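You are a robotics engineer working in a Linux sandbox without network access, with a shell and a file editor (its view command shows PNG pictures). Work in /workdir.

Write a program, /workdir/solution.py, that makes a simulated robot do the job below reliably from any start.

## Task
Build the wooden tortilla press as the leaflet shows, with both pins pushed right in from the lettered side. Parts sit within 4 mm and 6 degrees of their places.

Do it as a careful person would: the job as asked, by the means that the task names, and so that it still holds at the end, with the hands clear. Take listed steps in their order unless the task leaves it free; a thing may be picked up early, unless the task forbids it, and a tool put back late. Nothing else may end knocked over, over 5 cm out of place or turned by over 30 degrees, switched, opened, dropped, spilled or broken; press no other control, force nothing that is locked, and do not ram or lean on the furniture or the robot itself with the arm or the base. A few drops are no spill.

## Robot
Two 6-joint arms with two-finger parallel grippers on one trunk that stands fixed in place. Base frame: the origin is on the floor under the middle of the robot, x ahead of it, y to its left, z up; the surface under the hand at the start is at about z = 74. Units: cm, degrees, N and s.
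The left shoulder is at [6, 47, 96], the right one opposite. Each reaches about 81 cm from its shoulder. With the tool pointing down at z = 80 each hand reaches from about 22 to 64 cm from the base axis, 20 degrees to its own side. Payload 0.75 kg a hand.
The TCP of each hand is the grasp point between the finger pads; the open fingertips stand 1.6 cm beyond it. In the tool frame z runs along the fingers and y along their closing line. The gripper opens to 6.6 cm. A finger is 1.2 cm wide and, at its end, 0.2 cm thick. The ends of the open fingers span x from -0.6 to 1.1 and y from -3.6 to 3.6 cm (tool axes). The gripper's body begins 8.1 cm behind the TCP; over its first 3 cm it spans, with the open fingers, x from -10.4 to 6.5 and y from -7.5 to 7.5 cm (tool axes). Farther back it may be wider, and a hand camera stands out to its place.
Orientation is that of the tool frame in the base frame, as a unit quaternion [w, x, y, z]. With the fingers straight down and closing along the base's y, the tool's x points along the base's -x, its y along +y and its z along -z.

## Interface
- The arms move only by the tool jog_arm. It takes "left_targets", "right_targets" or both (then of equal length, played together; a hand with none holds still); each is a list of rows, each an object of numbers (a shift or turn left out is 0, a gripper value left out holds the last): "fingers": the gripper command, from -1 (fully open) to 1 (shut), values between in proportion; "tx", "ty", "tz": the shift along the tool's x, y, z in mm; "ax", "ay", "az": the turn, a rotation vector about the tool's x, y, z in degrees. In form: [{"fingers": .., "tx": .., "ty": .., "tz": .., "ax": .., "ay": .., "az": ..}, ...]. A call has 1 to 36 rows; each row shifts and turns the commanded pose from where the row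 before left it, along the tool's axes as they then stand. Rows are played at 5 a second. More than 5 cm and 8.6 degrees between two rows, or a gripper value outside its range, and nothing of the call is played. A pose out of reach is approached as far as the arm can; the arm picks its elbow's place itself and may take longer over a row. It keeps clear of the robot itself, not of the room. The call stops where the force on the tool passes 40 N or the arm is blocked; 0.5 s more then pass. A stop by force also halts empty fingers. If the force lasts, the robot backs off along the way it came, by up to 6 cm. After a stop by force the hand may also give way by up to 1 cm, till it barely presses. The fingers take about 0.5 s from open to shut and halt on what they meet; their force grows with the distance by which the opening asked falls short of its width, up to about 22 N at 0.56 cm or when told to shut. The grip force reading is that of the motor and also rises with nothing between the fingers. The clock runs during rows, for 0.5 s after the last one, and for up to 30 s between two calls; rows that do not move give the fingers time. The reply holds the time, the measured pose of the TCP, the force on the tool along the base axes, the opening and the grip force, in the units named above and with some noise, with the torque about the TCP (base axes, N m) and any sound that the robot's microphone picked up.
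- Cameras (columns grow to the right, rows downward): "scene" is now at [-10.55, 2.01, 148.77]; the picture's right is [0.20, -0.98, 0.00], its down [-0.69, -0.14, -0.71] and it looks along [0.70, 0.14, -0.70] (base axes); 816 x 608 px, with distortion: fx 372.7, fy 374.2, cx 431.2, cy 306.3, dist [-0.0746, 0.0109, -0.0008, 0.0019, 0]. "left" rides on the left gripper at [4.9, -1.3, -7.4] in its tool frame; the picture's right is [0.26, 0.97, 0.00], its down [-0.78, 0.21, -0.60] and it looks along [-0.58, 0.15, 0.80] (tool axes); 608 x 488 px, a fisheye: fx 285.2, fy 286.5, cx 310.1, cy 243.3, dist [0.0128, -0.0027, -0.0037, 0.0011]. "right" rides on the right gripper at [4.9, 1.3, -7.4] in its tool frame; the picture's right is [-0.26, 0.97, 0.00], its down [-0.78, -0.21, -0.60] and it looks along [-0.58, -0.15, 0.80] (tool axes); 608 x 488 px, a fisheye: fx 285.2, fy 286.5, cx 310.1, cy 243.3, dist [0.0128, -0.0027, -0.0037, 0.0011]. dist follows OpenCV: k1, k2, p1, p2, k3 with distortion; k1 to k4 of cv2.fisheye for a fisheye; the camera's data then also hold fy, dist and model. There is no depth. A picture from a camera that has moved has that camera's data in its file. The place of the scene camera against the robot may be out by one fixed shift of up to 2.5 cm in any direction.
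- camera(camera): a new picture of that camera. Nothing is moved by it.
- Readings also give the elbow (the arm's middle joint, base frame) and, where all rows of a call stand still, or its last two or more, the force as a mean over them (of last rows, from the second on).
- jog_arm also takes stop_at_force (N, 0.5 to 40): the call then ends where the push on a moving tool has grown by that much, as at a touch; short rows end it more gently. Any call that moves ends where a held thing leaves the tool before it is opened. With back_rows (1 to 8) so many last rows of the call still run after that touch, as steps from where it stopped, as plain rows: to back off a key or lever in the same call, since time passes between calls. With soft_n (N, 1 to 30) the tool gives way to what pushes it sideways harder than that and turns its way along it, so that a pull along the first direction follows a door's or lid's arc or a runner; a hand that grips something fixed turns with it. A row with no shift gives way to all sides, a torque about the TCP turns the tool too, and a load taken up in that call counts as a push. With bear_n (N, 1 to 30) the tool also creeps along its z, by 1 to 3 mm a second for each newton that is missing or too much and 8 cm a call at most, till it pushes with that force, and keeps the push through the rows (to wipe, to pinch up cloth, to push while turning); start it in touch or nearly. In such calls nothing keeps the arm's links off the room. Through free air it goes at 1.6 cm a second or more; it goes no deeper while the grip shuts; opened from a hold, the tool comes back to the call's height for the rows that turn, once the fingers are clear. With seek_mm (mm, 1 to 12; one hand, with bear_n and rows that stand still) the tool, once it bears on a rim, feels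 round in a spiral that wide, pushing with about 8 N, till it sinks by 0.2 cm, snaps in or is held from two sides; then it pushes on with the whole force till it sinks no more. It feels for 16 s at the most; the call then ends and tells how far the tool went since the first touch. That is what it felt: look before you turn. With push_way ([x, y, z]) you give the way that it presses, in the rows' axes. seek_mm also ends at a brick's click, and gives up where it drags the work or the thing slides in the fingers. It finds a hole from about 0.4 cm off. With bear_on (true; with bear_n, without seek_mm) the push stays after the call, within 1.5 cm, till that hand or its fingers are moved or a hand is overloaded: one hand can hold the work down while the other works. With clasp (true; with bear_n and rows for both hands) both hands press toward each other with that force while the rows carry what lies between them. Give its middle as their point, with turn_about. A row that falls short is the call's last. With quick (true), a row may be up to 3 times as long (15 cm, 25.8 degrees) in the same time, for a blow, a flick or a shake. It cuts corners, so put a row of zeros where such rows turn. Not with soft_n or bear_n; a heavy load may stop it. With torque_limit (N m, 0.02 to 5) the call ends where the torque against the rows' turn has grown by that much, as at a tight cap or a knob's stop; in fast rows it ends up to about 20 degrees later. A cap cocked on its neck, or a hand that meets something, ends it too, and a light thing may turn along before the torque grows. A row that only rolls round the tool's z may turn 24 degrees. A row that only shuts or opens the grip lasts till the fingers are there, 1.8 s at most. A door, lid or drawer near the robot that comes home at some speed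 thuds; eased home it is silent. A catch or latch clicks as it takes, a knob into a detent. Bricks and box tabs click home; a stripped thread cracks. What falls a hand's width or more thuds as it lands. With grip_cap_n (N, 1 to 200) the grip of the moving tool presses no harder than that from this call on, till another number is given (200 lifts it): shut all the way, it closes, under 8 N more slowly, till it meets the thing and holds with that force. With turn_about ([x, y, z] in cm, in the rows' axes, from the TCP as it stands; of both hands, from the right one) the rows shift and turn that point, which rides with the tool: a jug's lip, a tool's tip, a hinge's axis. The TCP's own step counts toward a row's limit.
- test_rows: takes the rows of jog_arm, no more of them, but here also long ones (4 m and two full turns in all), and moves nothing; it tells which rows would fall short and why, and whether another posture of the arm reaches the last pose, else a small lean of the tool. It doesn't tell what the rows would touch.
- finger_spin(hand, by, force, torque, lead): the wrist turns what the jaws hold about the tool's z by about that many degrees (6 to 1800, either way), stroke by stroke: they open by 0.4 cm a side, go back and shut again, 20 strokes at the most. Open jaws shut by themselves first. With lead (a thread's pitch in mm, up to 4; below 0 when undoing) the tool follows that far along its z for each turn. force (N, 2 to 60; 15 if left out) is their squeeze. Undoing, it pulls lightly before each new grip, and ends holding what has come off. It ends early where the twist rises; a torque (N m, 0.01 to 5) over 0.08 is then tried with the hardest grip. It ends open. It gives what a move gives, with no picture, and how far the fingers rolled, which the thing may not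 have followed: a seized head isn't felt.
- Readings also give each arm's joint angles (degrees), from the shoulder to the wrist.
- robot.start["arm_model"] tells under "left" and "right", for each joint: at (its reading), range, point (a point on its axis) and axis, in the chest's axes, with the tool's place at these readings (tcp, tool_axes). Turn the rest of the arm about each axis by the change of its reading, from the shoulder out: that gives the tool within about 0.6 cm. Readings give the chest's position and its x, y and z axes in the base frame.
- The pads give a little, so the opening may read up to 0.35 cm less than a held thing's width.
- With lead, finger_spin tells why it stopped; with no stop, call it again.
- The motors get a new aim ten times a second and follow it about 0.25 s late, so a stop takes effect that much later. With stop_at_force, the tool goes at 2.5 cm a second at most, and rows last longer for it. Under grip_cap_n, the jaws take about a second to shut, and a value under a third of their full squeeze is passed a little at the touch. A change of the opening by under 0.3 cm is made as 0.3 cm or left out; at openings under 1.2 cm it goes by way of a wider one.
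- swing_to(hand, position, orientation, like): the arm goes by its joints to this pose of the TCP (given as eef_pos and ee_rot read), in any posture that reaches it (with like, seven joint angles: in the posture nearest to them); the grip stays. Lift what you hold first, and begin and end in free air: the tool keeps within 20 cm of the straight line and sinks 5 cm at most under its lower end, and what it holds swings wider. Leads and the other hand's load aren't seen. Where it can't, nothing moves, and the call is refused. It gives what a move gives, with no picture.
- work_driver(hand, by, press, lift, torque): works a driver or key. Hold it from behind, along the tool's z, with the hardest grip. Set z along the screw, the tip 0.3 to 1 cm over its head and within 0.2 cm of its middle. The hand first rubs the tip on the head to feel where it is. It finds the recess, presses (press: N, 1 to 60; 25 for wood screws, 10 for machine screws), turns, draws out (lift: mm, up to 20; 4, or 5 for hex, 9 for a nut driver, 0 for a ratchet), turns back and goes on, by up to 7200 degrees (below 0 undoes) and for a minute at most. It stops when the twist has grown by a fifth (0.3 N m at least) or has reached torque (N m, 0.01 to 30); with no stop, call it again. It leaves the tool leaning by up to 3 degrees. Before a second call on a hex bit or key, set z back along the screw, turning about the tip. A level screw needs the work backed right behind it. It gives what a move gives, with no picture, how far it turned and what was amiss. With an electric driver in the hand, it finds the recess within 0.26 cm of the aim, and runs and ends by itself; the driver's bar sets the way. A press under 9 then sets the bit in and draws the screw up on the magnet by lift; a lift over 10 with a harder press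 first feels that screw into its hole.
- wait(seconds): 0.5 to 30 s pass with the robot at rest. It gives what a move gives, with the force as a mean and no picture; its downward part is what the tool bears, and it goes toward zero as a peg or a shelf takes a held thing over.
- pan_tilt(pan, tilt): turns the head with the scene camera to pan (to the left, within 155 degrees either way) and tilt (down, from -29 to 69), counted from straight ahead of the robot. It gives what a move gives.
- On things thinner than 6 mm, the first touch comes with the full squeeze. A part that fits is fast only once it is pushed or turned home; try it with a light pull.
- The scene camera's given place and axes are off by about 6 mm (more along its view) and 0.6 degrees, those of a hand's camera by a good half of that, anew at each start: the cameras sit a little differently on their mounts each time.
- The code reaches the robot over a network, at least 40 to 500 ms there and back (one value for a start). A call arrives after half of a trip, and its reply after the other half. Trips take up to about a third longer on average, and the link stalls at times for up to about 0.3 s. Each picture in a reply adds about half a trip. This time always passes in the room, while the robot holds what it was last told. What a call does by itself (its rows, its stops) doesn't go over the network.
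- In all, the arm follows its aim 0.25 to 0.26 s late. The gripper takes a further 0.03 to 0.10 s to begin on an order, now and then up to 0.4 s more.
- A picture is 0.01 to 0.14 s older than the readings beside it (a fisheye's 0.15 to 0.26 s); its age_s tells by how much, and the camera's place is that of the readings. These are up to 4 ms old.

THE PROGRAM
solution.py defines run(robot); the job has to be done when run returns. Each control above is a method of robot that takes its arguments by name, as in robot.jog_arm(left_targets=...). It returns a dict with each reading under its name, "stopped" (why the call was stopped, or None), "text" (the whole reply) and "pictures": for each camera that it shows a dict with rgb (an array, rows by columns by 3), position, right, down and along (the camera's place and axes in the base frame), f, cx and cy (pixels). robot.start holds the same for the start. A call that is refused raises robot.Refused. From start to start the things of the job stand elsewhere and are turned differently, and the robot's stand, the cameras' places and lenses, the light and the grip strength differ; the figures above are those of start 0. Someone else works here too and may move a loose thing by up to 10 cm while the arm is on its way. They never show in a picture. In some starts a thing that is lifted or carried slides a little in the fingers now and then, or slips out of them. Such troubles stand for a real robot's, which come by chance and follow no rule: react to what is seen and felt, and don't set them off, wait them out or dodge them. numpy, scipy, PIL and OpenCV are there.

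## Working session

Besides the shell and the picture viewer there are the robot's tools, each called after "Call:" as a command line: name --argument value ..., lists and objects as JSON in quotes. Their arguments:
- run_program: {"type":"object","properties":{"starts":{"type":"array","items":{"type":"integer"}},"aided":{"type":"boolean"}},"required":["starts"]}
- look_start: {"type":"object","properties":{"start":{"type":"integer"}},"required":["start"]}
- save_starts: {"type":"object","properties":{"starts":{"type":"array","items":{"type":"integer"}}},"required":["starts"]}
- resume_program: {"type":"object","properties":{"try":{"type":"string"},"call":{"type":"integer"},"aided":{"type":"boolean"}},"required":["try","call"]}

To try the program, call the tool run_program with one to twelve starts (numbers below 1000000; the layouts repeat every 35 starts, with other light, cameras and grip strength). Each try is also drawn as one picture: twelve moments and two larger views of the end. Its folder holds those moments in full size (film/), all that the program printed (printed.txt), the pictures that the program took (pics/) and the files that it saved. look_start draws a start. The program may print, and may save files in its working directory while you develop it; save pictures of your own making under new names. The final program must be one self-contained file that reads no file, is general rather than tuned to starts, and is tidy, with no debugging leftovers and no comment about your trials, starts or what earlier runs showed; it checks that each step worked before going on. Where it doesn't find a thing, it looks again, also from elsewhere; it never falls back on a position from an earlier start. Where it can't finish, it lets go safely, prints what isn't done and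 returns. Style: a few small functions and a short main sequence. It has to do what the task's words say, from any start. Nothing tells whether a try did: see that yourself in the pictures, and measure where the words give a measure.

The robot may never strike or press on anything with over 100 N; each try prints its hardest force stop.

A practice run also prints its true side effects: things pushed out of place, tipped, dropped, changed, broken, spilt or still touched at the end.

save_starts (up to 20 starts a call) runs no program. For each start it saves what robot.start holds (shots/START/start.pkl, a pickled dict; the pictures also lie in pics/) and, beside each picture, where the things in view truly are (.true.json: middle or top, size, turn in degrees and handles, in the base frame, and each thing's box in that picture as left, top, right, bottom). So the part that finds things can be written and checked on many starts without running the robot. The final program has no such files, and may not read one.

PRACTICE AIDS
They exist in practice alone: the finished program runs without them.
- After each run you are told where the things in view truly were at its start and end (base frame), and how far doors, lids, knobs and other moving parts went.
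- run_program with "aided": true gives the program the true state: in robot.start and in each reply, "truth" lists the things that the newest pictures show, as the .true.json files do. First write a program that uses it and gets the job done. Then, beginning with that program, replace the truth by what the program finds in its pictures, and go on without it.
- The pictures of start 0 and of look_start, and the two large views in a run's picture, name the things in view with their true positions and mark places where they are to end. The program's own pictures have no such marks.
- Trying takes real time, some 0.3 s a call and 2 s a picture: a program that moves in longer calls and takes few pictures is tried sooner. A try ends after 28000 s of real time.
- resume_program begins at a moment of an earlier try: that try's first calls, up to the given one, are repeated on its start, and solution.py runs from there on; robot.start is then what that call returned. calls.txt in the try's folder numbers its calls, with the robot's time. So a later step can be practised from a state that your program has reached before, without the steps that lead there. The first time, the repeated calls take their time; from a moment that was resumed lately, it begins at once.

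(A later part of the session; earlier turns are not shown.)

View /workdir/runs/022_start69/film.png

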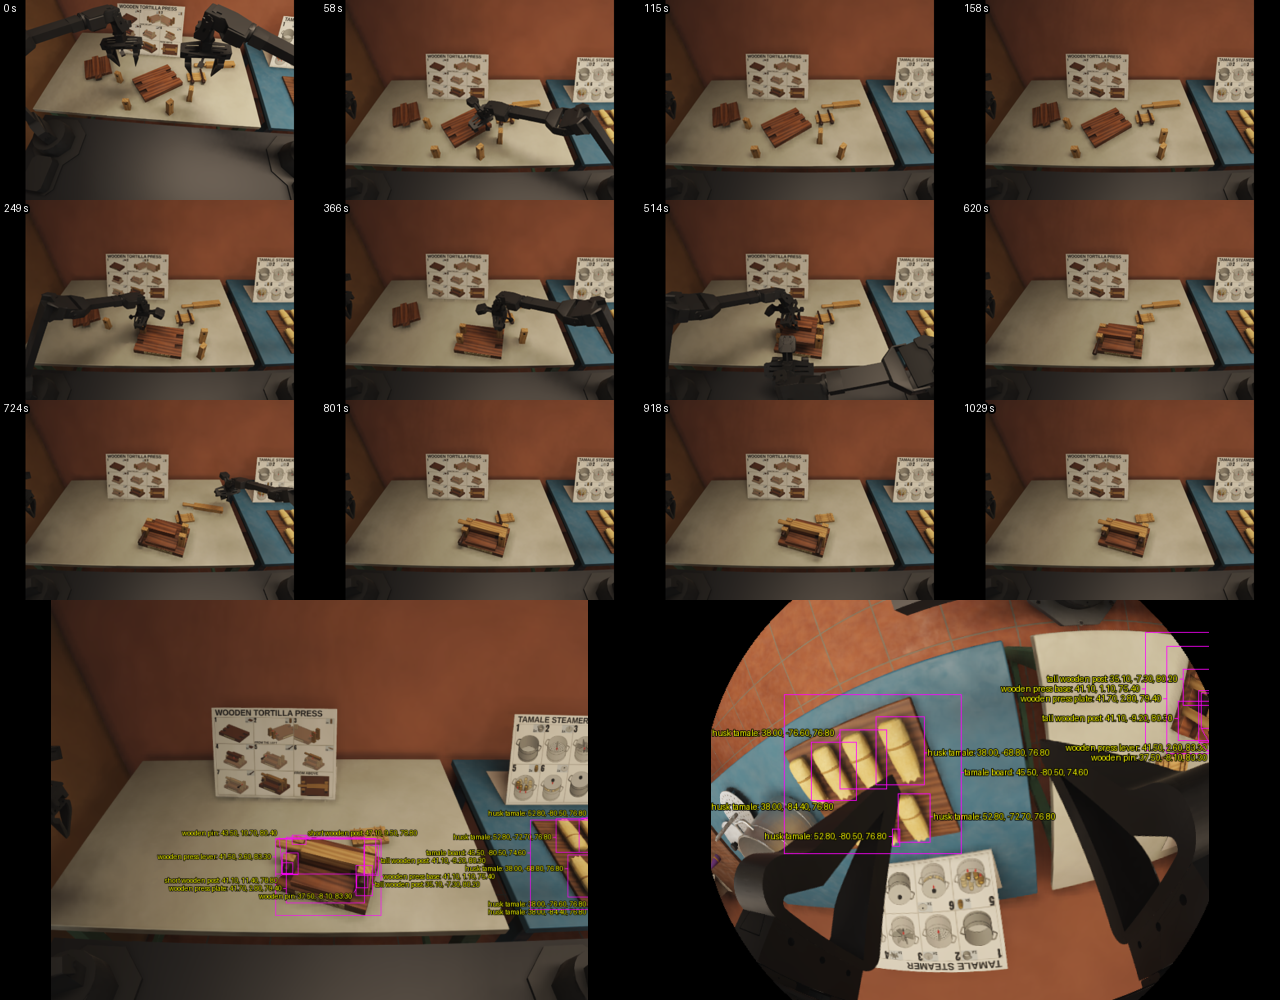

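```bash
cd /workdir && cat src/a_geom.py src/b_vision.py
```

```text
"""Builds the wooden tortilla press: posts, plate, pin, lever, pin.

The parts are found by their colours and outlines, and a Kalman filter keeps their places
together with the errors of the arms and cameras. Units are cm and degrees; a pose is a
4 x 4 matrix, and most functions also take stacks of poses.
"""
import itertools

import cv2
import numpy as np
from numpy.linalg import inv, norm
from scipy.ndimage import grey_erosion, uniform_filter
from scipy.spatial.distance import cdist
from scipy.spatial.transform import Rotation

TABLE = 74.0
OPEN = 6.6


class Trouble(Exception):
    """A step did not go as planned."""


# ---------------------------------------------------------------- poses

def unit(v):
    return v / (norm(v, axis=-1, keepdims=True) + 1e-12)


def pose(at=(0, 0, 0), turn=(0, 0, 0)):
    at, turn = np.broadcast_arrays(np.array(at, float), np.array(turn, float))
    T = np.zeros(at.shape[:-1] + (4, 4))
    turned = Rotation.from_rotvec(turn.reshape(-1, 3).copy(), degrees=True)
    T[..., :3, :3] = turned.as_matrix().reshape(at.shape + (3,))
    T[..., :3, 3], T[..., 3, 3] = at, 1
    return T


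def pose6(v):
    return pose(v[..., :3], v[..., 3:])


def six(T):
    """Shift and rotation vector of a pose."""
    turn = Rotation.from_matrix(T[..., :3, :3].reshape(-1, 3, 3)).as_rotvec(degrees=True)
    return np.concatenate([T[..., :3, 3], turn.reshape(T.shape[:-2] + (3,))], -1)


def about(axis, degrees):
    return pose(turn=np.multiply.outer(degrees, np.eye(3)["xyz".index(axis)]))


def on_table(x, y, yaw):
    return pose(np.stack(np.broadcast_arrays(x, y, TABLE), -1)) @ about("z", yaw)


def bearing(way):
    return np.degrees(np.arctan2(way[..., 1], way[..., 0]))


def heading(T):
    return bearing(T[..., 0])


def raised(T, height):
    return pose((0, 0, height)) @ T


def flat(T):
    return on_table(T[0, 3], T[1, 3], heading(T))


def put(T, points):
    return np.asarray(points, float) @ np.swapaxes(T[..., :3, :3], -1, -2) + T[..., None, :3, 3]


def between(A, B):
    """Poses along the straight way from A to B."""
    step = six(inv(A) @ B)
    count = int(max(norm(step[:3]), norm(step[3:]) / 5)) + 1
    return A @ pose6(np.outer(np.arange(1, count + 1) / count, step))


def grid(*axes):
    return np.stack(np.meshgrid(*axes, indexing="ij"), -1).reshape(-1, len(axes))


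# ---------------------------------------------------------------- shapes

def loft(x0, x1, near, far=None):
    """A convex piece between two (y, z) sections."""
    return np.array([[(x0, *p) for p in near], [(x1, *p) for p in (near if far is None else far)]], float)


def box(x0, x1, y0, y1, z0, z1):
    return loft(x0, x1, [(y0, z0), (y1, z0), (y1, z1), (y0, z1)])


def disc(radius, z=0.0, corners=20):
    angle = np.arange(corners) * 2 * np.pi / corners
    return np.c_[radius * np.cos(angle), z + radius * np.sin(angle)]


def lathe(*profile):
    """Round pieces along x, from (x, radius) pairs."""
    return [loft(x0, x1, disc(r0), disc(r1)) for (x0, r0), (x1, r1) in zip(profile, profile[1:])]


def bore(x, z, half_width):
    """The two rims of a pin hole."""
    return [(np.array([(x + a, s * half_width, b) for a, b in disc(0.69, z, 16)]), np.array([0.0, s, 0]))
            for s in (-1, 1)]


class Shape:
    """A solid of convex pieces, with points spread along its edges."""
    SHARP, ROUND, RIM = range(3)

    def __init__(self, tone, pieces, rims=(), bevel=0.0, step=0.35, smooth=False):
        self.tone, self.bevel, self.smooth = tone, bevel, smooth
        self.pieces = [p.reshape(-1, 3) for p in pieces]
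        self.corners = np.vstack(self.pieces)
        self.middle, self.top = (self.corners.min(0) + self.corners.max(0)) / 2, self.corners[:, 2].max()
        self.planes = np.tile([0, 0, 0, -1.0], (len(pieces), max(p.shape[1] for p in pieces) + 2, 1))
        edges = [(a, b, out, out, self.RIM) for rim, out in rims for a, b in zip(rim, np.roll(rim, -1, 0))]
        for planes, (A, B) in zip(self.planes, pieces):
            n, A2, B2 = len(A), np.roll(A, -1, 0), np.roll(B, -1, 0)
            caps = [np.cross(C[1] - C[0], C[2] - C[0]) for C in (A, B)]
            out, on = unit(np.vstack([np.cross(A2 - A, B - A), *caps])), np.vstack([A, A[0], B[0]])
            out *= np.sign(((on - (A + B).mean(0) / 2) * out).sum(1))[:, None]
            planes[:n + 2] = np.c_[out, -(out * on).sum(1)]
            for i in range(n):
                edges += [(A[i], A2[i], out[i], out[n], self.SHARP), (B[i], B2[i], out[i], out[n + 1], self.SHARP),
                          (A[i], B[i], out[(i - 1) % n], out[i], self.ROUND if n > 8 else self.SHARP)]
        self.spread_points(edges, step)

    def spread_points(self, edges, step):
        """Samples the edges and drops the seams between pieces."""
        counts = [max(1, round(norm(e[1] - e[0]) / step)) for e in edges]
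        a, b, face1, face2, kind = (np.repeat(v, counts, 0) for v in map(np.array, zip(*edges)))
        points = a + (b - a) * np.concatenate([(np.arange(c) + 0.5) / c for c in counts])[:, None]
        along = unit(b - a)
        fill = np.mean([self.inside(points + 0.02 * (np.cos(t) * face1 + np.sin(t) * np.cross(along, face1)))
                        for t in (np.arange(24) + 0.5) * np.pi / 12], 0)
        keep = (kind == self.RIM) | np.where(kind == self.ROUND, fill < 0.55, (abs(fill - 0.5) > 0.1) & (fill < 0.9))
        self.points, self.along, self.face1, self.face2, self.kind, self.hollow = (
            v[keep] for v in (points, along, face1, face2, kind, fill > 0.55))

    def inside(self, points):
        return ((self.planes[..., :3] @ points.T + self.planes[..., 3:]).max(1) < 0).any(0)

    def hides(self, eye, points, shrink=0.02):
        """Which points lie behind the solid, seen from the eye."""
        rate = self.planes[..., :3] @ (points - eye).T
        rate = np.where(abs(rate) < 1e-9, 1e-9, rate)
        t = -(self.planes[..., :3] @ eye + self.planes[..., 3] + shrink)[..., None] / rate
        return (np.where(rate < 0, t, 0).max(1).clip(0) < np.where(rate > 0, t, 1).min(1).clip(None, 1)).any(0)

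    def seen(self, eye):
        """The edge points that the eye sees: places, directions, outward ways, and which are on the contour."""
        ray = unit(eye - self.points)
        lit1, lit2 = (self.face1 * ray).sum(1), (self.face2 * ray).sum(1)
        sharp, contour = self.kind == self.SHARP, (lit1 * lit2 < 0) & ~self.hollow
        ok = np.where(self.kind == self.ROUND, contour, np.maximum(lit1, lit2) > 0.12) | self.hollow & sharp
        ok[ok] = ~self.hides(eye, self.points[ok])
        corner = (self.face1 + self.face2) / (1 + (self.face1 * self.face2).sum(1))[:, None]
        out = unit(np.cross(self.along, ray))
        out *= np.where((corner * out).sum(1) < 0, -1, 1)[:, None]
        if self.smooth:
            ok[ok] = ~self.hides(eye, eye + 3 * (self.points + 0.04 * out - eye)[ok], 0)
        rounding = (np.where(contour[:, None], out, unit(corner)) - corner) * (sharp & ~self.hollow)[:, None]
        return (self.points + self.bevel * rounding)[ok], self.along[ok], out[ok], contour[ok]


def base_shape():
    pieces = [box(-12, 12, -8.5, 8.5, 0, 1.2), box(-8.2, 8.2, -8.5, 8.5, 1.2, 2.8)]
    for x0, x1 in (-12, -8.2), (8.2, 12):
        pieces.append(loft(x0, x1, [(-1.45, 1.2), (1.45, 1.2), (1.95, 2.8), (-1.95, 2.8)]))
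        pieces += [loft(x0, x1, [(s * 4.85, 1.2), (s * 8.5, 1.2), (s * 8.5, 2.8), (s * 4.35, 2.8)]) for s in (-1, 1)]
    return Shape("dark", pieces)


def post_shape(height):
    foot = loft(-1.6, 1.6, [(-1.6, 0), (1.6, 0), (1.1, 1.6), (-1.1, 1.6)])
    return Shape("light", [foot, box(-1.6, 1.6, -1.1, 1.1, 1.6, height)], bore(0, height - 2, 1.1), 0.04, 0.25)


def finger_shape(opening, sections):
    """Both fingers in the tool frame, from sections (z, x from, x to, thickness)."""
    pieces = []
    for s in -1, 1:
        rings = [[(x, s * (opening / 2 + y), z) for x, y in ((x0, 0), (x1, 0), (x1, thick), (x0, thick))]
                 for z, x0, x1, thick in sections]
        pieces += [np.array(pair) for pair in zip(rings, rings[1:])]
    return Shape("black", pieces, step=0.25)


FINGER = [(1.58, -0.11, 0.89, 0.09), (-2, -0.73, 1.83, 0.92), (-4, -1.2, 2.6, 3.6), (-8, -2, 2.6, 3.6)]
GRIPPER = Shape("black", [box(-4, 6.5, -7.5, 7.5, -12, -7), box(-4, 4, -4, 4, -24, -12)], step=9)
SHAPES = {
    "base": base_shape(),
    "short post": post_shape(7.3),
    "tall post": post_shape(10.1),
    "plate": Shape("dark", [box(-8, 8, -8, 8, 0, 2.2), box(-11.4, 6, -1.95, 1.95, 2.2, 5.2)],
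                   bore(-9.8, 3.7, 1.95), 0.12),
    "lever": Shape("light", [box(-5.8, 12.95, -1.95, 1.95, 0, 2.6), loft(-12.95, -5.8, disc(1.14, 1.3))],
                   bore(11.35, 1.3, 1.95), 0.03),
    "pin": Shape("dark", lathe((-2.3, 0.85), (-2.05, 1.1), (-0.3, 1.1), (0, 0.8))
                 + lathe((0, 0.6), (8.3, 0.6), (9, 0.28)), step=0.25, smooth=True),
    "pin rest": Shape("light", [box(-5.5, 5.5, -3, 3, 0, 1.6)]),
    "leaflet": Shape("grey", [np.array([[(x, y, z) for x, z in ((0, 0), (0.3, 0), (13.7, 26.5), (13.4, 26.5))]
                                         for y in (-21, 21)], float)], step=1),
}
RESTS = {kind: [np.eye(4)] for kind in SHAPES} | {
    "pin": [pose((0, 0, 2.2)), pose((0, 0, 1.1), (0, 3.4, 0))],
    **{kind: [np.eye(4), pose((0, 0, 1.6), (0, 90, 0)), pose((0, 0, 1.6), (90 + tilt, 0, 0))]
       for kind, tilt in (("short post", 3.9), ("tall post", 2.8))}}
HOLES = {"short post": (0, 0, 5.3), "tall post": (0, 0, 8.1), "plate": (-9.8, 0, 3.7), "lever": (11.35, 0, 1.3)}
PLAY = {"short post": (0.12, 0.08, 0.03, 1, 0.5, 1.2), "tall post": (0.12, 0.08, 0.03, 1, 0.5, 1.2),
        "plate": (0.12, 0.1, 0.01, 0.05, 0.05, 1), "lever": (0.15, 0.15, 0.01, 0.05, 0.05, 1.2),
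        "pin": (0.1, 0.2, 0.05, 0.6, 0.6, 0.6)}
MASS = {"plate": 0.46, "lever": 0.14, "tall post": 0.045, "short post": 0.035, "pin": 0.015}


# ---------------------------------------------------------------- pictures

def sample(image, pixels):
    count = pixels.size // 2
    rows = np.resize(pixels.astype(np.float32), (count // 512 + 1, 512, 2))
    values = cv2.remap(image, rows, None, cv2.INTER_LINEAR, borderMode=cv2.BORDER_REPLICATE)
    return values.reshape(-1, *image.shape[2:])[:count].reshape(pixels.shape[:-1] + image.shape[2:])


def step_up(x):
    return 0.5 + 0.5 * np.tanh(x)


class Picture:
    """A picture with its lens, and maps of the tones that the things have against the table's colour."""

    def __init__(self, data, table_colour=None):
        self.data, self.size = data, np.array(data["rgb"].shape[1::-1])
        self.pose = pose(data["position"])
        self.pose[:3, :3] = Rotation.from_matrix(np.c_[data["right"], data["down"], data["along"]]).as_matrix()
        rgb = cv2.GaussianBlur(data["rgb"].astype(np.float32), (0, 0), 0.6)
        self.colours = rgb @ np.float32([[1 / 3, 2, 0], [1 / 3, -2, 2], [1 / 3, 0, -2]])
        logs = np.log(cv2.GaussianBlur(rgb, (0, 0), 0.6) + 4) @ np.float32([[1, 0, 0], [-1, 1, 1], [0, -1, 0]])
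        self.table_colour = self.find_table_colour(logs) if table_colour is None else table_colour
        red, yellow, bright = np.moveaxis(logs - self.table_colour, -1, 0)
        wood, dark = step_up((red + yellow - 0.24) / 0.08), step_up((red - yellow - 0.06) / 0.06)
        grey = (1 - wood) * step_up((red + yellow + 0.3) / 0.04) * step_up((bright + 0.9) / 0.1)
        paper, black = step_up((-red - yellow - 0.08) / 0.03), step_up((-bright - 1.1) / 0.2)
        self.cream = bright - 3 * red
        self.tones = {"dark": wood * np.maximum(dark, black), "light": wood * (1 - dark),
                      "grey": grey * (0.7 + 0.3 * paper), "black": (1 - wood) * black}

    def find_table_colour(self, logs):
        points = put(inv(self.pose), grid(np.arange(36, 64), np.arange(-35, 45), [TABLE]))
        values = sample(logs, self.pixels(points[self.shows(points)]))
        return np.median(values[values[:, 2] > np.percentile(values[:, 2], 65)], 0)

    def pixels(self, points):
        """Where points (camera frame) lie in the picture."""
        k, (x, y, z) = self.data["dist"], np.moveaxis(points, -1, 0)
        if self.data["model"] == "fisheye":
            r = np.hypot(x, y) + 1e-9
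            angle = np.arctan2(r, z)
            scale = angle * np.polyval([*k[3::-1], 1], angle ** 2) / r
            u, v = x * scale, y * scale
        else:
            x, y = x / z, y / z
            r2 = x * x + y * y
            scale = np.polyval([k[4], k[1], k[0], 1], r2) + 2 * (k[2] * y + k[3] * x)
            u, v = x * scale + k[3] * r2, y * scale + k[2] * r2
        return np.stack([u * self.data["f"] + self.data["cx"], v * self.data["fy"] + self.data["cy"]], -1)

    def shows(self, points, others=()):
        """Which points are in the picture and not behind the other (shape, pose) pairs."""
        pixels = self.pixels(points)
        ok = ((pixels > 4) & (pixels < self.size - 5)).all(-1) & (points[..., 2] > 0.5 * norm(points, axis=-1))
        for shape, T in others:
            ok[ok] = ~shape.hides(inv(T)[:3, 3], put(inv(T), points[ok]), -0.1)
        return ok

    def outline(self, shape, T, others):
        """The visible edge points of a shape at T: pixels, normals, and pixels moved per cm and degree."""
        points, along, _, contour = shape.seen(inv(T)[:3, 3])
        ok = self.shows(put(T, points), others)
        if shape.tone == "black":
            ok &= contour & (points[:, 2] > FINGER[1][0] + 0.05)
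        points, along = points[ok], along[ok]
        pixels = self.pixels(put(T, points))
        rates = np.stack([self.pixels(put(T, points + 1e-3 * e)) - pixels for e in np.eye(3)], -1) / 1e-3
        normals = unit(np.einsum("nij,nj->ni", rates, along))[:, ::-1] * (1, -1)
        shift = np.einsum("ni,nij->nj", normals, rates)
        return pixels, normals, np.c_[shift, np.radians(np.cross(points, shift))]

    def edges_near(self, pixels, normals, reach):
        """Offsets and strengths of the colour steps along each normal."""
        steps = np.arange(-reach - 1, reach + 1.01, 0.5)
        line, side = pixels[:, None] + steps[:, None] * normals[:, None], normals[:, None, ::-1] * (1.2, -1.2)
        colours = sum(sample(self.colours, line + s * side) for s in (-1, 0, 1)) / 3
        slope = norm(colours[:, 2:] - colours[:, :-2], axis=2)
        a, b, c = slope[:, :-2], slope[:, 1:-1], slope[:, 2:]
        strength = np.clip(b / (0.15 * colours[:, 2:-2, 0] + 4) - 0.15, 0, 1) ** 1.5
        return steps[2:-2] + 0.25 * np.clip((a - c) / (a - 2 * b + c - 1e-6), -1, 1), strength * (b > a) * (b >= c)

    def blank(self, shape, T):
        """Takes a thing that is known off the map of its tone."""
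        for piece in shape.pieces:
            corners = cv2.convexHull(np.int32(self.pixels(put(T, piece)).round()))
            cv2.fillConvexPoly(self.tones[shape.tone], corners, 0)

    def contrast(self, shape, poses, others=(), band=4.0):
        """For poses near the first one: how well the shape's tone ends at its contour (1 at best)."""
        eye = inv(poses[0])[:3, 3]
        points, _, out, contour = shape.seen(eye)
        out = out * band / self.data["f"] * norm(points - eye, axis=1)[:, None]
        ok = contour & self.shows(put(poses[0], points), others)
        ok[ok] = ~shape.hides(eye, (eye + 3 * (points + out - eye))[ok])
        ok = np.flatnonzero(ok)[::ok.sum() // 70 + 1]
        if len(ok) < 6:
            return np.zeros(len(poses))
        inner, outer = (sample(self.tones[shape.tone], self.pixels(put(poses, (points + s * out)[ok])))
                        for s in (-1, 1))
        return (inner - outer).mean(1)


def snap(picture, shape, T, prior, others, error, spreads):
    """Draws a shape's edges onto the picture's. Gives the score, the error of T and its covariance."""
    weight = inv(prior)
    for spread in spreads:
        pixels, normals, rates = picture.outline(shape, T @ pose6(error), others)
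        if len(pixels) < 15:
            return 0.0, error, prior
        offsets, strengths = picture.edges_near(pixels, normals, int(2.5 * spread + 1))
        step = np.zeros(6)
        for _ in range(5):
            misses = offsets - (rates @ step)[:, None]
            shares = strengths * np.exp(-0.5 * (misses / spread) ** 2)
            shares /= shares.sum(1, keepdims=True) + 0.05
            information = rates.T @ (rates * shares.sum(1)[:, None]) / (2 * spread ** 2) + weight
            pull = rates.T @ (shares * misses).sum(1) / (2 * spread ** 2) - weight @ (error + step)
            step += np.linalg.solve(information, pull)
        error = six(pose6(error) @ pose6(step))
    return shares.sum(1).mean() - 0.002 * error @ weight @ error, error, inv(information)


def fit(picture, shape, T, prior, others=(), wide=True):
    """The best match of a shape that is expected at T (camera frame) with this covariance."""
    rates = picture.outline(shape, T, others)[2]
    doubt = np.sqrt(np.einsum("ni,ij,nj->", rates, prior, rates) / max(len(rates), 1))
    seeds = np.zeros((1, 6))
    if wide and doubt > 3.5:
        random, root = np.random.default_rng(0), np.linalg.cholesky(prior).T
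        for scale, band, keep in (1.2, 6, 40), (0.3, 4, 20), (0.1, 3, 4):
            draws = seeds[random.integers(len(seeds), size=1500)] + scale * random.normal(size=(1500, 6)) @ root
            scores = picture.contrast(shape, T @ pose6(np.vstack([np.zeros(6), draws])), others, band)[1:]
            seeds = draws[np.argsort(0.003 * ((draws @ inv(root)) ** 2).sum(1) - scores)[:keep]]
        seeds = np.vstack([np.zeros(6), seeds])
    tries = [snap(picture, shape, T, prior, others, seed, spreads) for i, seed in enumerate(seeds)
             for spreads in ((2.5, 1.5, 1), (6, 4, 2.5, 1.5, 1))[:2 if i < 2 else 1]]
    return snap(picture, shape, T, prior, others, max(tries, key=lambda t: t[0])[1], (1, 0.8))
```

```bash
cd /workdir && cat src/c_world.py src/d_arm.py
```

```text
# ---------------------------------------------------------------- what is where

class Belief:
    """A Kalman filter over small errors, six numbers to a block."""

    def __init__(self):
        self.x, self.P = np.zeros(0), np.zeros((0, 0))

    def block(self, sigma):
        self.x, self.P = np.pad(self.x, (0, 6)), np.pad(self.P, (0, 6))
        block = slice(len(self.x) - 6, len(self.x))
        self.loosen(block, sigma)
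        return block

    def loosen(self, block, sigma):
        self.P[block, block] += np.diag(np.square(sigma))

    def fade(self, block, sigma, keep=0.0):
        """Forgets all but a share of what is known about a block."""
        self.x[block] *= keep
        self.P[block] *= keep
        self.P[:, block] *= keep
        self.loosen(block, np.multiply(sigma, np.sqrt(1 - keep ** 2)))

    def expect(self, pose_of):
        """A pose that depends on the state, its Jacobian and its covariance."""
        T = pose_of(self.x)
        J = six(inv(T) @ pose_of(self.x + 1e-3 * np.eye(len(self.x)))).T / 1e-3
        return T, J, J @ self.P @ J.T + np.diag(np.square([0.02] * 3 + [0.1] * 3))

    def learn(self, J, prior, error, covariance):
        gain = self.P @ J.T @ inv(prior)
        self.x += gain @ error
        self.P += gain @ (covariance - prior) @ gain.T


def lying(shift, turn):
    """The doubt about a thing that rests on a level surface."""
    return np.array([shift, shift, 0.003, 0.02, 0.02, turn])


class Thing:
    """A thing that is on the table, on another thing or in a hand."""

    def __init__(self, belief, kind):
        self.belief, self.kind, self.shape = belief, kind, SHAPES[kind]
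        self.block = belief.block(np.zeros(6))
        self.carrier = self.anchor = self.pivot = None
        self.lost = True

    def settle(self, T, sigma, carrier=None, pivot=None):
        """Takes the thing to be at T; its doubt is about the pivot, in the carrier's axes."""
        self.carrier, self.anchor = carrier, T if carrier is None else inv(carrier.pose()) @ T
        self.pivot = pose(self.anchor[:3, 3] if pivot is None else pivot)
        self.belief.fade(self.block, sigma)
        self.lost = False

    def loosen(self, sigma):
        self.belief.loosen(self.block, sigma)

    def jog(self):
        """Allows for a touch, which may shift a part within the play of its seat."""
        self.belief.fade(self.block, PLAY[self.kind], 0.8)

    def pose(self, x=None):
        x = self.belief.x if x is None else x
        T = self.pivot @ pose6(x[..., self.block]) @ inv(self.pivot) @ self.anchor
        return T if self.carrier is None else self.carrier.pose(x) @ T

    def fallen(self):
        return "post" in self.kind and self.pose()[2, 2] < 0.7

    def pieces(self):
        """The room that the thing takes up, as convex pieces."""
        steps = [box(0.5 * z - 0.5, 20, -21, 21, 0, z).reshape(-1, 3) for z in np.arange(1.5, 28, 1.5)]
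        T = self.pose()
        return [put(T, piece) for piece in (steps if self.kind == "leaflet" else self.shape.pieces)]


class View:
    """A picture in which things can be measured; eye_of gives the camera's pose for a state."""

    def __init__(self, world, picture, eye_of, screens=()):
        self.world, self.picture, self.eye_of, self.screens = world, picture, eye_of, list(screens)
        dbg.view(self)  #D

    def eye(self):
        return self.eye_of(self.world.belief.x)

    def others(self, *without):
        to_eye = inv(self.eye())
        return self.screens + [(t.shape, to_eye @ t.pose()) for t in self.world.known() if t not in without]

    def edges_seen(self, thing):
        """For each edge point of a thing that faces the camera, whether it shows."""
        T = inv(self.eye()) @ thing.pose()
        return self.picture.shows(put(T, thing.shape.seen(inv(T)[:3, 3])[0]), self.others(thing))

    def measure(self, thing, *doubts, enough=0.7, wide=True, moved=None):
        """Fits a thing, with each doubt about it or about the moved thing till it fits well; learns from a good fit."""
        belief, before, fits = self.world.belief, self.world.belief.P, []
        for doubt in doubts or [np.zeros(6)]:
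            belief.P = before.copy()
            (moved or thing).loosen(doubt)
            T, J, prior = belief.expect(lambda x: inv(self.eye_of(x)) @ thing.pose(x))
            score, error, covariance = fit(self.picture, thing.shape, T, prior, self.others(thing), wide)
            dbg.fitted(self, thing, T, error, covariance, score, enough)  #D
            fits.append((score - 0.03 * len(fits), belief.P, J, prior, error, covariance))
            if score > 0.8:
                break
        score, loosened, *result = max(fits, key=lambda f: f[0])
        belief.P = loosened if score > enough else before
        if score > enough:
            belief.learn(*result)
        return bool(score > enough)


class Relief:
    """A height map of convex pieces on the table, widened by a margin."""
    CELL, CORNER, CELLS = 0.25, np.array([0, -90]), (440, 720)
    PLATFORM = box(0, 19, -89, 89, 0, 83).reshape(-1, 3)

    def __init__(self, pieces, margin):
        self.map = np.full(self.CELLS, TABLE, np.float32)
        for piece in sorted([self.PLATFORM, *pieces], key=lambda p: p[:, 2].max()):
            hull = cv2.convexHull(np.int32((piece[:, :2] - self.CORNER) / self.CELL)[:, ::-1].copy())
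            cv2.fillConvexPoly(self.map, hull, piece[:, 2].max() + margin / 2)
        size = 2 * round(margin / self.CELL) + 1
        self.map = cv2.dilate(self.map, cv2.getStructuringElement(cv2.MORPH_ELLIPSE, (size, size)))

    def height(self, points):
        cells = np.clip(np.int32((points[..., :2] - self.CORNER) / self.CELL), 0, np.subtract(self.CELLS, 1))
        return self.map[cells[..., 0], cells[..., 1]]

    def gap(self, poses, points):
        """How far the lowest of the points stays above the map, for each pose."""
        points = put(poses, points)
        return (points[..., 2] - self.height(points)).min(-1)


# ---------------------------------------------------------------- arms

UPPER, FORE, HAND, BEND = 30.6, 30.0, 20.0, 11.23
LIMITS = np.array([[-170, -80, 12, -170, 5, -173], [170, 81, 160, 170, 124, 173]])
DOWN = about("y", 180)


def forward(side, q):
    """The tool's pose for waist, shoulder, elbow, roll, pitch and spin."""
    T = pose((6, 47 * side, 96))
    for length, axis, angle in zip((0, 0, UPPER, FORE, 0, HAND), "zyyzyz", np.moveaxis(q, -1, 0)):
        T = T @ pose((0, 0, length)) @ about(axis, angle)
    return T


def backward(side, T):
    """The joints for a tool pose; the elbow is straight where the pose is out of reach."""
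    x, y, z = np.moveaxis(T[..., :3, 3] - HAND * T[..., :3, 2] - (6, 47 * side, 96), -1, 0)
    elbow = np.arccos(np.clip((x * x + y * y + z * z - UPPER ** 2 - FORE ** 2) / (2 * UPPER * FORE), -1, 1))
    shoulder = np.arctan2(np.hypot(x, y), z) - np.arctan2(FORE * np.sin(elbow), UPPER + FORE * np.cos(elbow))
    waist, shoulder, elbow = np.degrees([np.arctan2(y, x), shoulder, elbow])
    R = about("y", -shoulder - elbow) @ about("z", -waist) @ T
    wrist = [np.arctan2(R[..., 1, 2], R[..., 0, 2]), np.arccos(R[..., 2, 2].clip(-1, 1)),
             np.arctan2(R[..., 2, 1], -R[..., 2, 0])]
    return np.stack([waist, shoulder, elbow, *np.degrees(wrist)], -1)


def radii(q):
    """How far out the elbow, the wrist and the tool are."""
    _, shoulder, elbow, roll, pitch, _ = np.radians(np.moveaxis(q, -1, 0))
    hand = np.sin(shoulder + elbow) * np.cos(pitch) + np.cos(shoulder + elbow) * np.sin(pitch) * np.cos(roll)
    return np.cumsum([UPPER * np.sin(shoulder), FORE * np.sin(shoulder + elbow), HAND * hand], 0)


def strain(q, mass=0.0):
    """A cost that grows toward the limits of the joints and of the shoulder's strength, and is infinite beyond."""
    elbow, wrist, tool = radii(q)
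    moment = 0.9 * (elbow + wrist) + (0.4 + mass) * tool
    room = np.stack([q[..., 2] - 14, 150 - q[..., 2], 80 - q[..., 1], 110 - abs(q[..., 3]),
                     q[..., 4] - 12, 118 - q[..., 4], 168 - abs(q[..., 5]), 1.3 * (122 - moment)], -1)
    return np.where(room.min(-1) > 0, (np.clip(1 - room / 22, 0, 1) ** 2).sum(-1), np.inf)


def hand_points(opening):
    """Points on the outside of the gripper, in the tool frame."""
    fingers = [(x, s * (opening / 2 + y), z) for s in (-1, 1) for z in np.linspace(1.6, -8, 9)
               for x in (0.17 * z - 0.4, 0.4, 1.3 - 0.25 * max(z, -5)) for y in (0, min(1.1 - 0.55 * z, 3.8))]
    body = grid(np.linspace(-10.4, 6.5, 9), np.linspace(-7.5, 7.5, 8), [-8.1])
    back = grid([-10.4, -2, 6.5], [-7.5, -2.5, 2.5, 7.5], [-11.1, -14])
    return np.vstack([fingers, body, back])


def clearance(some, others):
    """The least gap between two sets of points with radii."""
    return (cdist(some[0], others[0]) - some[1][:, None] - others[1]).min()


class Arm:
    """One arm with its camera. Poses are the true ones, as far as the filter knows them."""
    SLACK = np.array([0.06, 0.06, 0.06, 0.15, 0.15, 0.15])

    def __init__(self, world, name):
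        self.world, self.robot, self.belief, self.name = world, world.robot, world.belief, name
        self.side = 1 if name == "left" else -1
        self.offsets = self.belief.block([1, 0.8, 0.85, 2.4, 1.7, 2.2])
        self.skew = self.belief.block([0.15, 0.15, 0.2, 0.35, 0.35, 0.3])
        self.slack = self.belief.block(self.SLACK)
        self.drift, self.bias, self.load = np.zeros(6), np.zeros((2, 6)), None
        self.mass, self.origin, self.shut = 0.0, None, False
        self.read(self.robot.start)
        self.aim, self.unsure = self.q - self.lag(self.q), True
        self.find_mount(Picture(self.robot.start["pictures"][name]))

    def read(self, reply):
        self.posture = list(map(float, reply[self.name + "_joint angles"]))
        q = np.delete(self.posture, 2)
        q = q * [-self.side, 1, 1, -self.side, 1, -self.side] + [0, BEND, -BEND, 0, 0, 0]
        places = forward(self.side, q + np.vstack([np.zeros(6), 0.1 * np.eye(6)]))[:, :3, 3]
        J = (places[1:] - places[0]).T / 0.1
        self.q = q + J.T @ np.linalg.solve(J @ J.T + 0.2 * np.eye(3), reply[self.name + "_eef_pos"] - places[0])
        self.opening, self.time = reply[self.name + "_gripper_width"], reply["time"]

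    def find_mount(self, picture):
        """Finds the camera's place on the gripper from the fingertips in a picture."""
        self.table_colour = picture.table_colour
        T = inv(picture.pose) @ forward(self.side, self.q)
        prior = np.diag(np.square([0.3, 0.3, 0.4, 0.05, 0.05, 0.05]))
        score, error, _ = fit(picture, finger_shape(self.opening, FINGER[:2]), T, prior)
        dbg.log(self.name, "mount", score, error)  #D
        self.mount = inv(T @ pose(error[:3] * (score > 0.7)))

    def pose(self, x=None):
        x = self.belief.x if x is None else x
        return forward(self.side, self.q + x[..., self.offsets]) @ pose6(x[..., self.skew] + x[..., self.slack])

    def joints(self, T):
        """The readings at which the tool is at T."""
        x = self.belief.x
        return backward(self.side, T @ inv(pose6(x[self.skew] + x[self.slack]))) - x[self.offsets]

    def other(self):
        return self.world.arms[self.side > 0]

    def solids(self, T):
        """What the hand hides things with, at the tool pose T."""
        return [(finger_shape(min(self.opening + 0.55, OPEN), FINGER), T), (GRIPPER, T)]

    def look(self):
        picture = Picture(dbg.truth(self.robot.camera(camera=self.name))["pictures"][self.name], self.table_colour)
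        other = self.other().solids(inv(self.pose() @ self.mount) @ self.other().pose())
        return View(self.world, picture, lambda x: self.pose(x) @ self.mount, self.solids(inv(self.mount))[:1] + other)

    def lag(self, q):
        """Reading less command of each joint: friction and sag, for the way in which it last went."""
        upper, fore = np.sin(np.radians([q[1], q[1] + q[2]]))
        rising = [-0.12, -0.1 + 0.36 * upper + 0.22 * fore, 0.15, -0.15, -0.17, -0.1] + self.bias[1]
        falling = [0.13, 0.22 + 1.44 * upper + 0.96 * fore, 0.68, 0.12, 0.27, 0.1] + self.bias[0]
        elbow, _, tool = radii(q)
        sag = self.mass * np.array([0, 0.045 * tool, 0.05 * (tool - elbow), 0, 0, 0])
        return falling + (rising - falling) * (self.drift + 1) / 2 + sag

    def play(self, rows, free=True):
        slack = self.SLACK * (1 if free and self.mass < 0.3 else 2.5)
        for start in range(0, len(rows), 36):
            reply = self.robot.jog_arm(**{self.name + "_targets": rows[start:start + 36]})
            before = self.q
            self.read(reply)
            self.belief.fade(self.slack, slack, 0.93 * np.exp(-abs(self.q - before).max() / 25))
            dbg.moved(self, reply)  #D
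            if reply["stopped"]:
                self.aim, self.unsure = self.q, True
                raise Trouble(f"the {self.name} arm was stopped: {reply['stopped']}")

    def follow(self, way, speed, free=True):
        """Goes through these joint readings, at most speed cm a row, and makes up for the joints' lag."""
        way = np.vstack([self.q, way.clip(*LIMITS)])
        tools = forward(self.side, way)
        steps = six(inv(tools[:-1]) @ tools[1:])
        lengths = np.maximum(norm(steps[:, :3], axis=1), abs(np.diff(way, axis=0)).max(1) / 2) + 1e-6
        marks = np.r_[0, np.cumsum(lengths)]
        ramp = np.arange(1, int(marks[-1] / speed + 0.7 * min(marks[-1], 4)) + 2)
        pace = np.cumsum(np.minimum(np.minimum(ramp, ramp[::-1]), 3))
        rows, last = [], self.q
        for q in np.array([np.interp(pace / pace[-1] * marks[-1], marks, joint) for joint in way.T]).T:
            self.drift = np.clip(self.drift + (q - last) / 0.08, -1, 1)
            last, before, self.aim = q, forward(self.side, self.aim), q - self.lag(q)
            step = six(inv(before) @ forward(self.side, self.aim))
            parts = int(max(norm(step[:3]) / 4.8, norm(step[3:]) / 8.3)) + 1
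            stops = before @ pose6(np.outer(np.arange(parts + 1) / parts, step))
            rows += [dict(zip(("tx", "ty", "tz", "ax", "ay", "az"), map(float, row * (10, 10, 10, 1, 1, 1))))
                     for row in six(inv(stops[:-1]) @ stops[1:])]
        self.play(rows + [{"tx": 0.0}], free)
        dbg.followed(self, last, free)  #D
        if abs(self.q - last).max() > 6:
            self.aim = (self.q - self.lag(self.q)).clip(*LIMITS)
            self.swing()
            raise Trouble(f"the {self.name} arm did not get there")
        if free:
            self.bias += np.array([self.drift == -1, self.drift == 1]) * 0.4 * np.clip(self.q - last, -1, 1)

    def slide(self, *poses, speed=1.0, free=True):
        """Straight moves through these poses."""
        legs = [between(A, B) for A, B in zip([self.pose(), *poses], poses)]
        self.follow(self.joints(np.vstack(legs)), speed, free)

    def reach(self, T, within=0.12, point=(0, 0, 0), tries=5, free=True):
        """A straight move, repeated till a point of the tool is this near its place."""
        for _ in range(tries):
            self.slide(T, free=free)
            miss = norm(put(T, [point]) - put(self.pose(), [point]))
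            dbg.log("    reach", miss)  #D
            if miss < within:
                return

    def hull(self):
        """Points on the gripper and on what it holds."""
        points = hand_points(self.opening)
        if self.load is None:
            return points
        shape = self.load.shape
        return np.vstack([points, put(inv(self.pose()) @ self.load.pose(), [*shape.points[::6], *shape.corners])])

    def route(self, T):
        """Joint readings that lead up, over what is in the way and down to T, and their gap to the other arm."""
        here, hull, relief = self.pose(), self.hull(), self.world.relief(1.5, self.load)
        routes, other = [], self.other().outside(self.other().q)
        for drawn_in in np.outer([0, 1, 2], [0, -10, 18, 0, -8, 0]):
            for level in np.arange(min(here[2, 3], T[2, 3], 118), 120, 1.5):
                up, down = (self.joints(between(P, raised(P, max(level - P[2, 3], 0)))) for P in (here, T))
                across = np.linspace(up[-1], down[-1], 40) + np.outer(np.sin(np.linspace(0, np.pi, 40)), drawn_in)
                if relief.gap(forward(self.side, across.clip(*LIMITS) + self.belief.x[self.offsets]), hull).min() > 1:
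                    break
            way = np.vstack([up, across, down[::-1], self.joints(T)])
            routes.append((way, clearance(self.outside(way[::3]), other)))
            if routes[-1][1] > 3:
                break
        return max(routes, key=lambda route: route[1])

    def travel(self, T):
        self.follow(self.route(T)[0], 3.5 if self.load is None else 2.5)

    def outside(self, q):
        """Points on the hand and inside the wrist and forearm for these readings, and the arm's radius at each."""
        q = np.reshape(q, (-1, 6)) + self.belief.x[self.offsets]
        tools, hand = forward(self.side, q), np.vstack([hand_points(OPEN), (0, 0, -15)])
        elbow = put(pose((6, 47 * self.side, 96)) @ about("z", q[:, 0]) @ about("y", q[:, 1]), [(0, 0, UPPER)])
        wrist = put(tools, [(0, 0, -HAND)])
        points = np.concatenate([put(tools, hand), wrist + np.linspace(0, 1, 7)[:, None] * (elbow - wrist)], 1)
        return points.reshape(-1, 3), np.tile(np.r_[np.zeros(len(hand) - 1), np.full(8, 4.0)], len(q))

    def grip(self, opening):
        self.shut = opening == 0
        self.play([{"fingers": float(np.clip(1 - 2 * opening / OPEN, -1, 1))}, {"tx": 0.0}])

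    def bear(self, load):
        """Takes on a load or none; the arm bends a little differently then."""
        mass = MASS[load.kind] if load else 0.0
        self.belief.loosen(self.slack, 8 * (mass - self.mass) * self.SLACK)
        self.load, self.mass = load, mass

    def holds(self):
        """Whether the load is still between the fingers."""
        if self.load:
            self.grip(0)
        return self.load is not None and self.opening > 1.5

    def swing(self):
        """Swings to the aim, near as it is, so that the commanded pose is known for certain."""
        aim = forward(self.side, self.aim)
        turn = np.roll(Rotation.from_matrix(aim[:3, :3]).as_quat(), 1)
        self.read(self.robot.swing_to(hand=self.name, position=aim[:3, 3].tolist(), orientation=turn.tolist(),
                                      like=self.posture))
        self.bias[:], self.unsure = 0, False

    def park(self):
        """Goes out of the way."""
        T = pose((30, 55 * self.side, 105)) @ DOWN
        if norm(self.pose()[:3, 3] - T[:3, 3]) > 4:
            self.travel(T)
        if self.unsure:
            self.swing()
```

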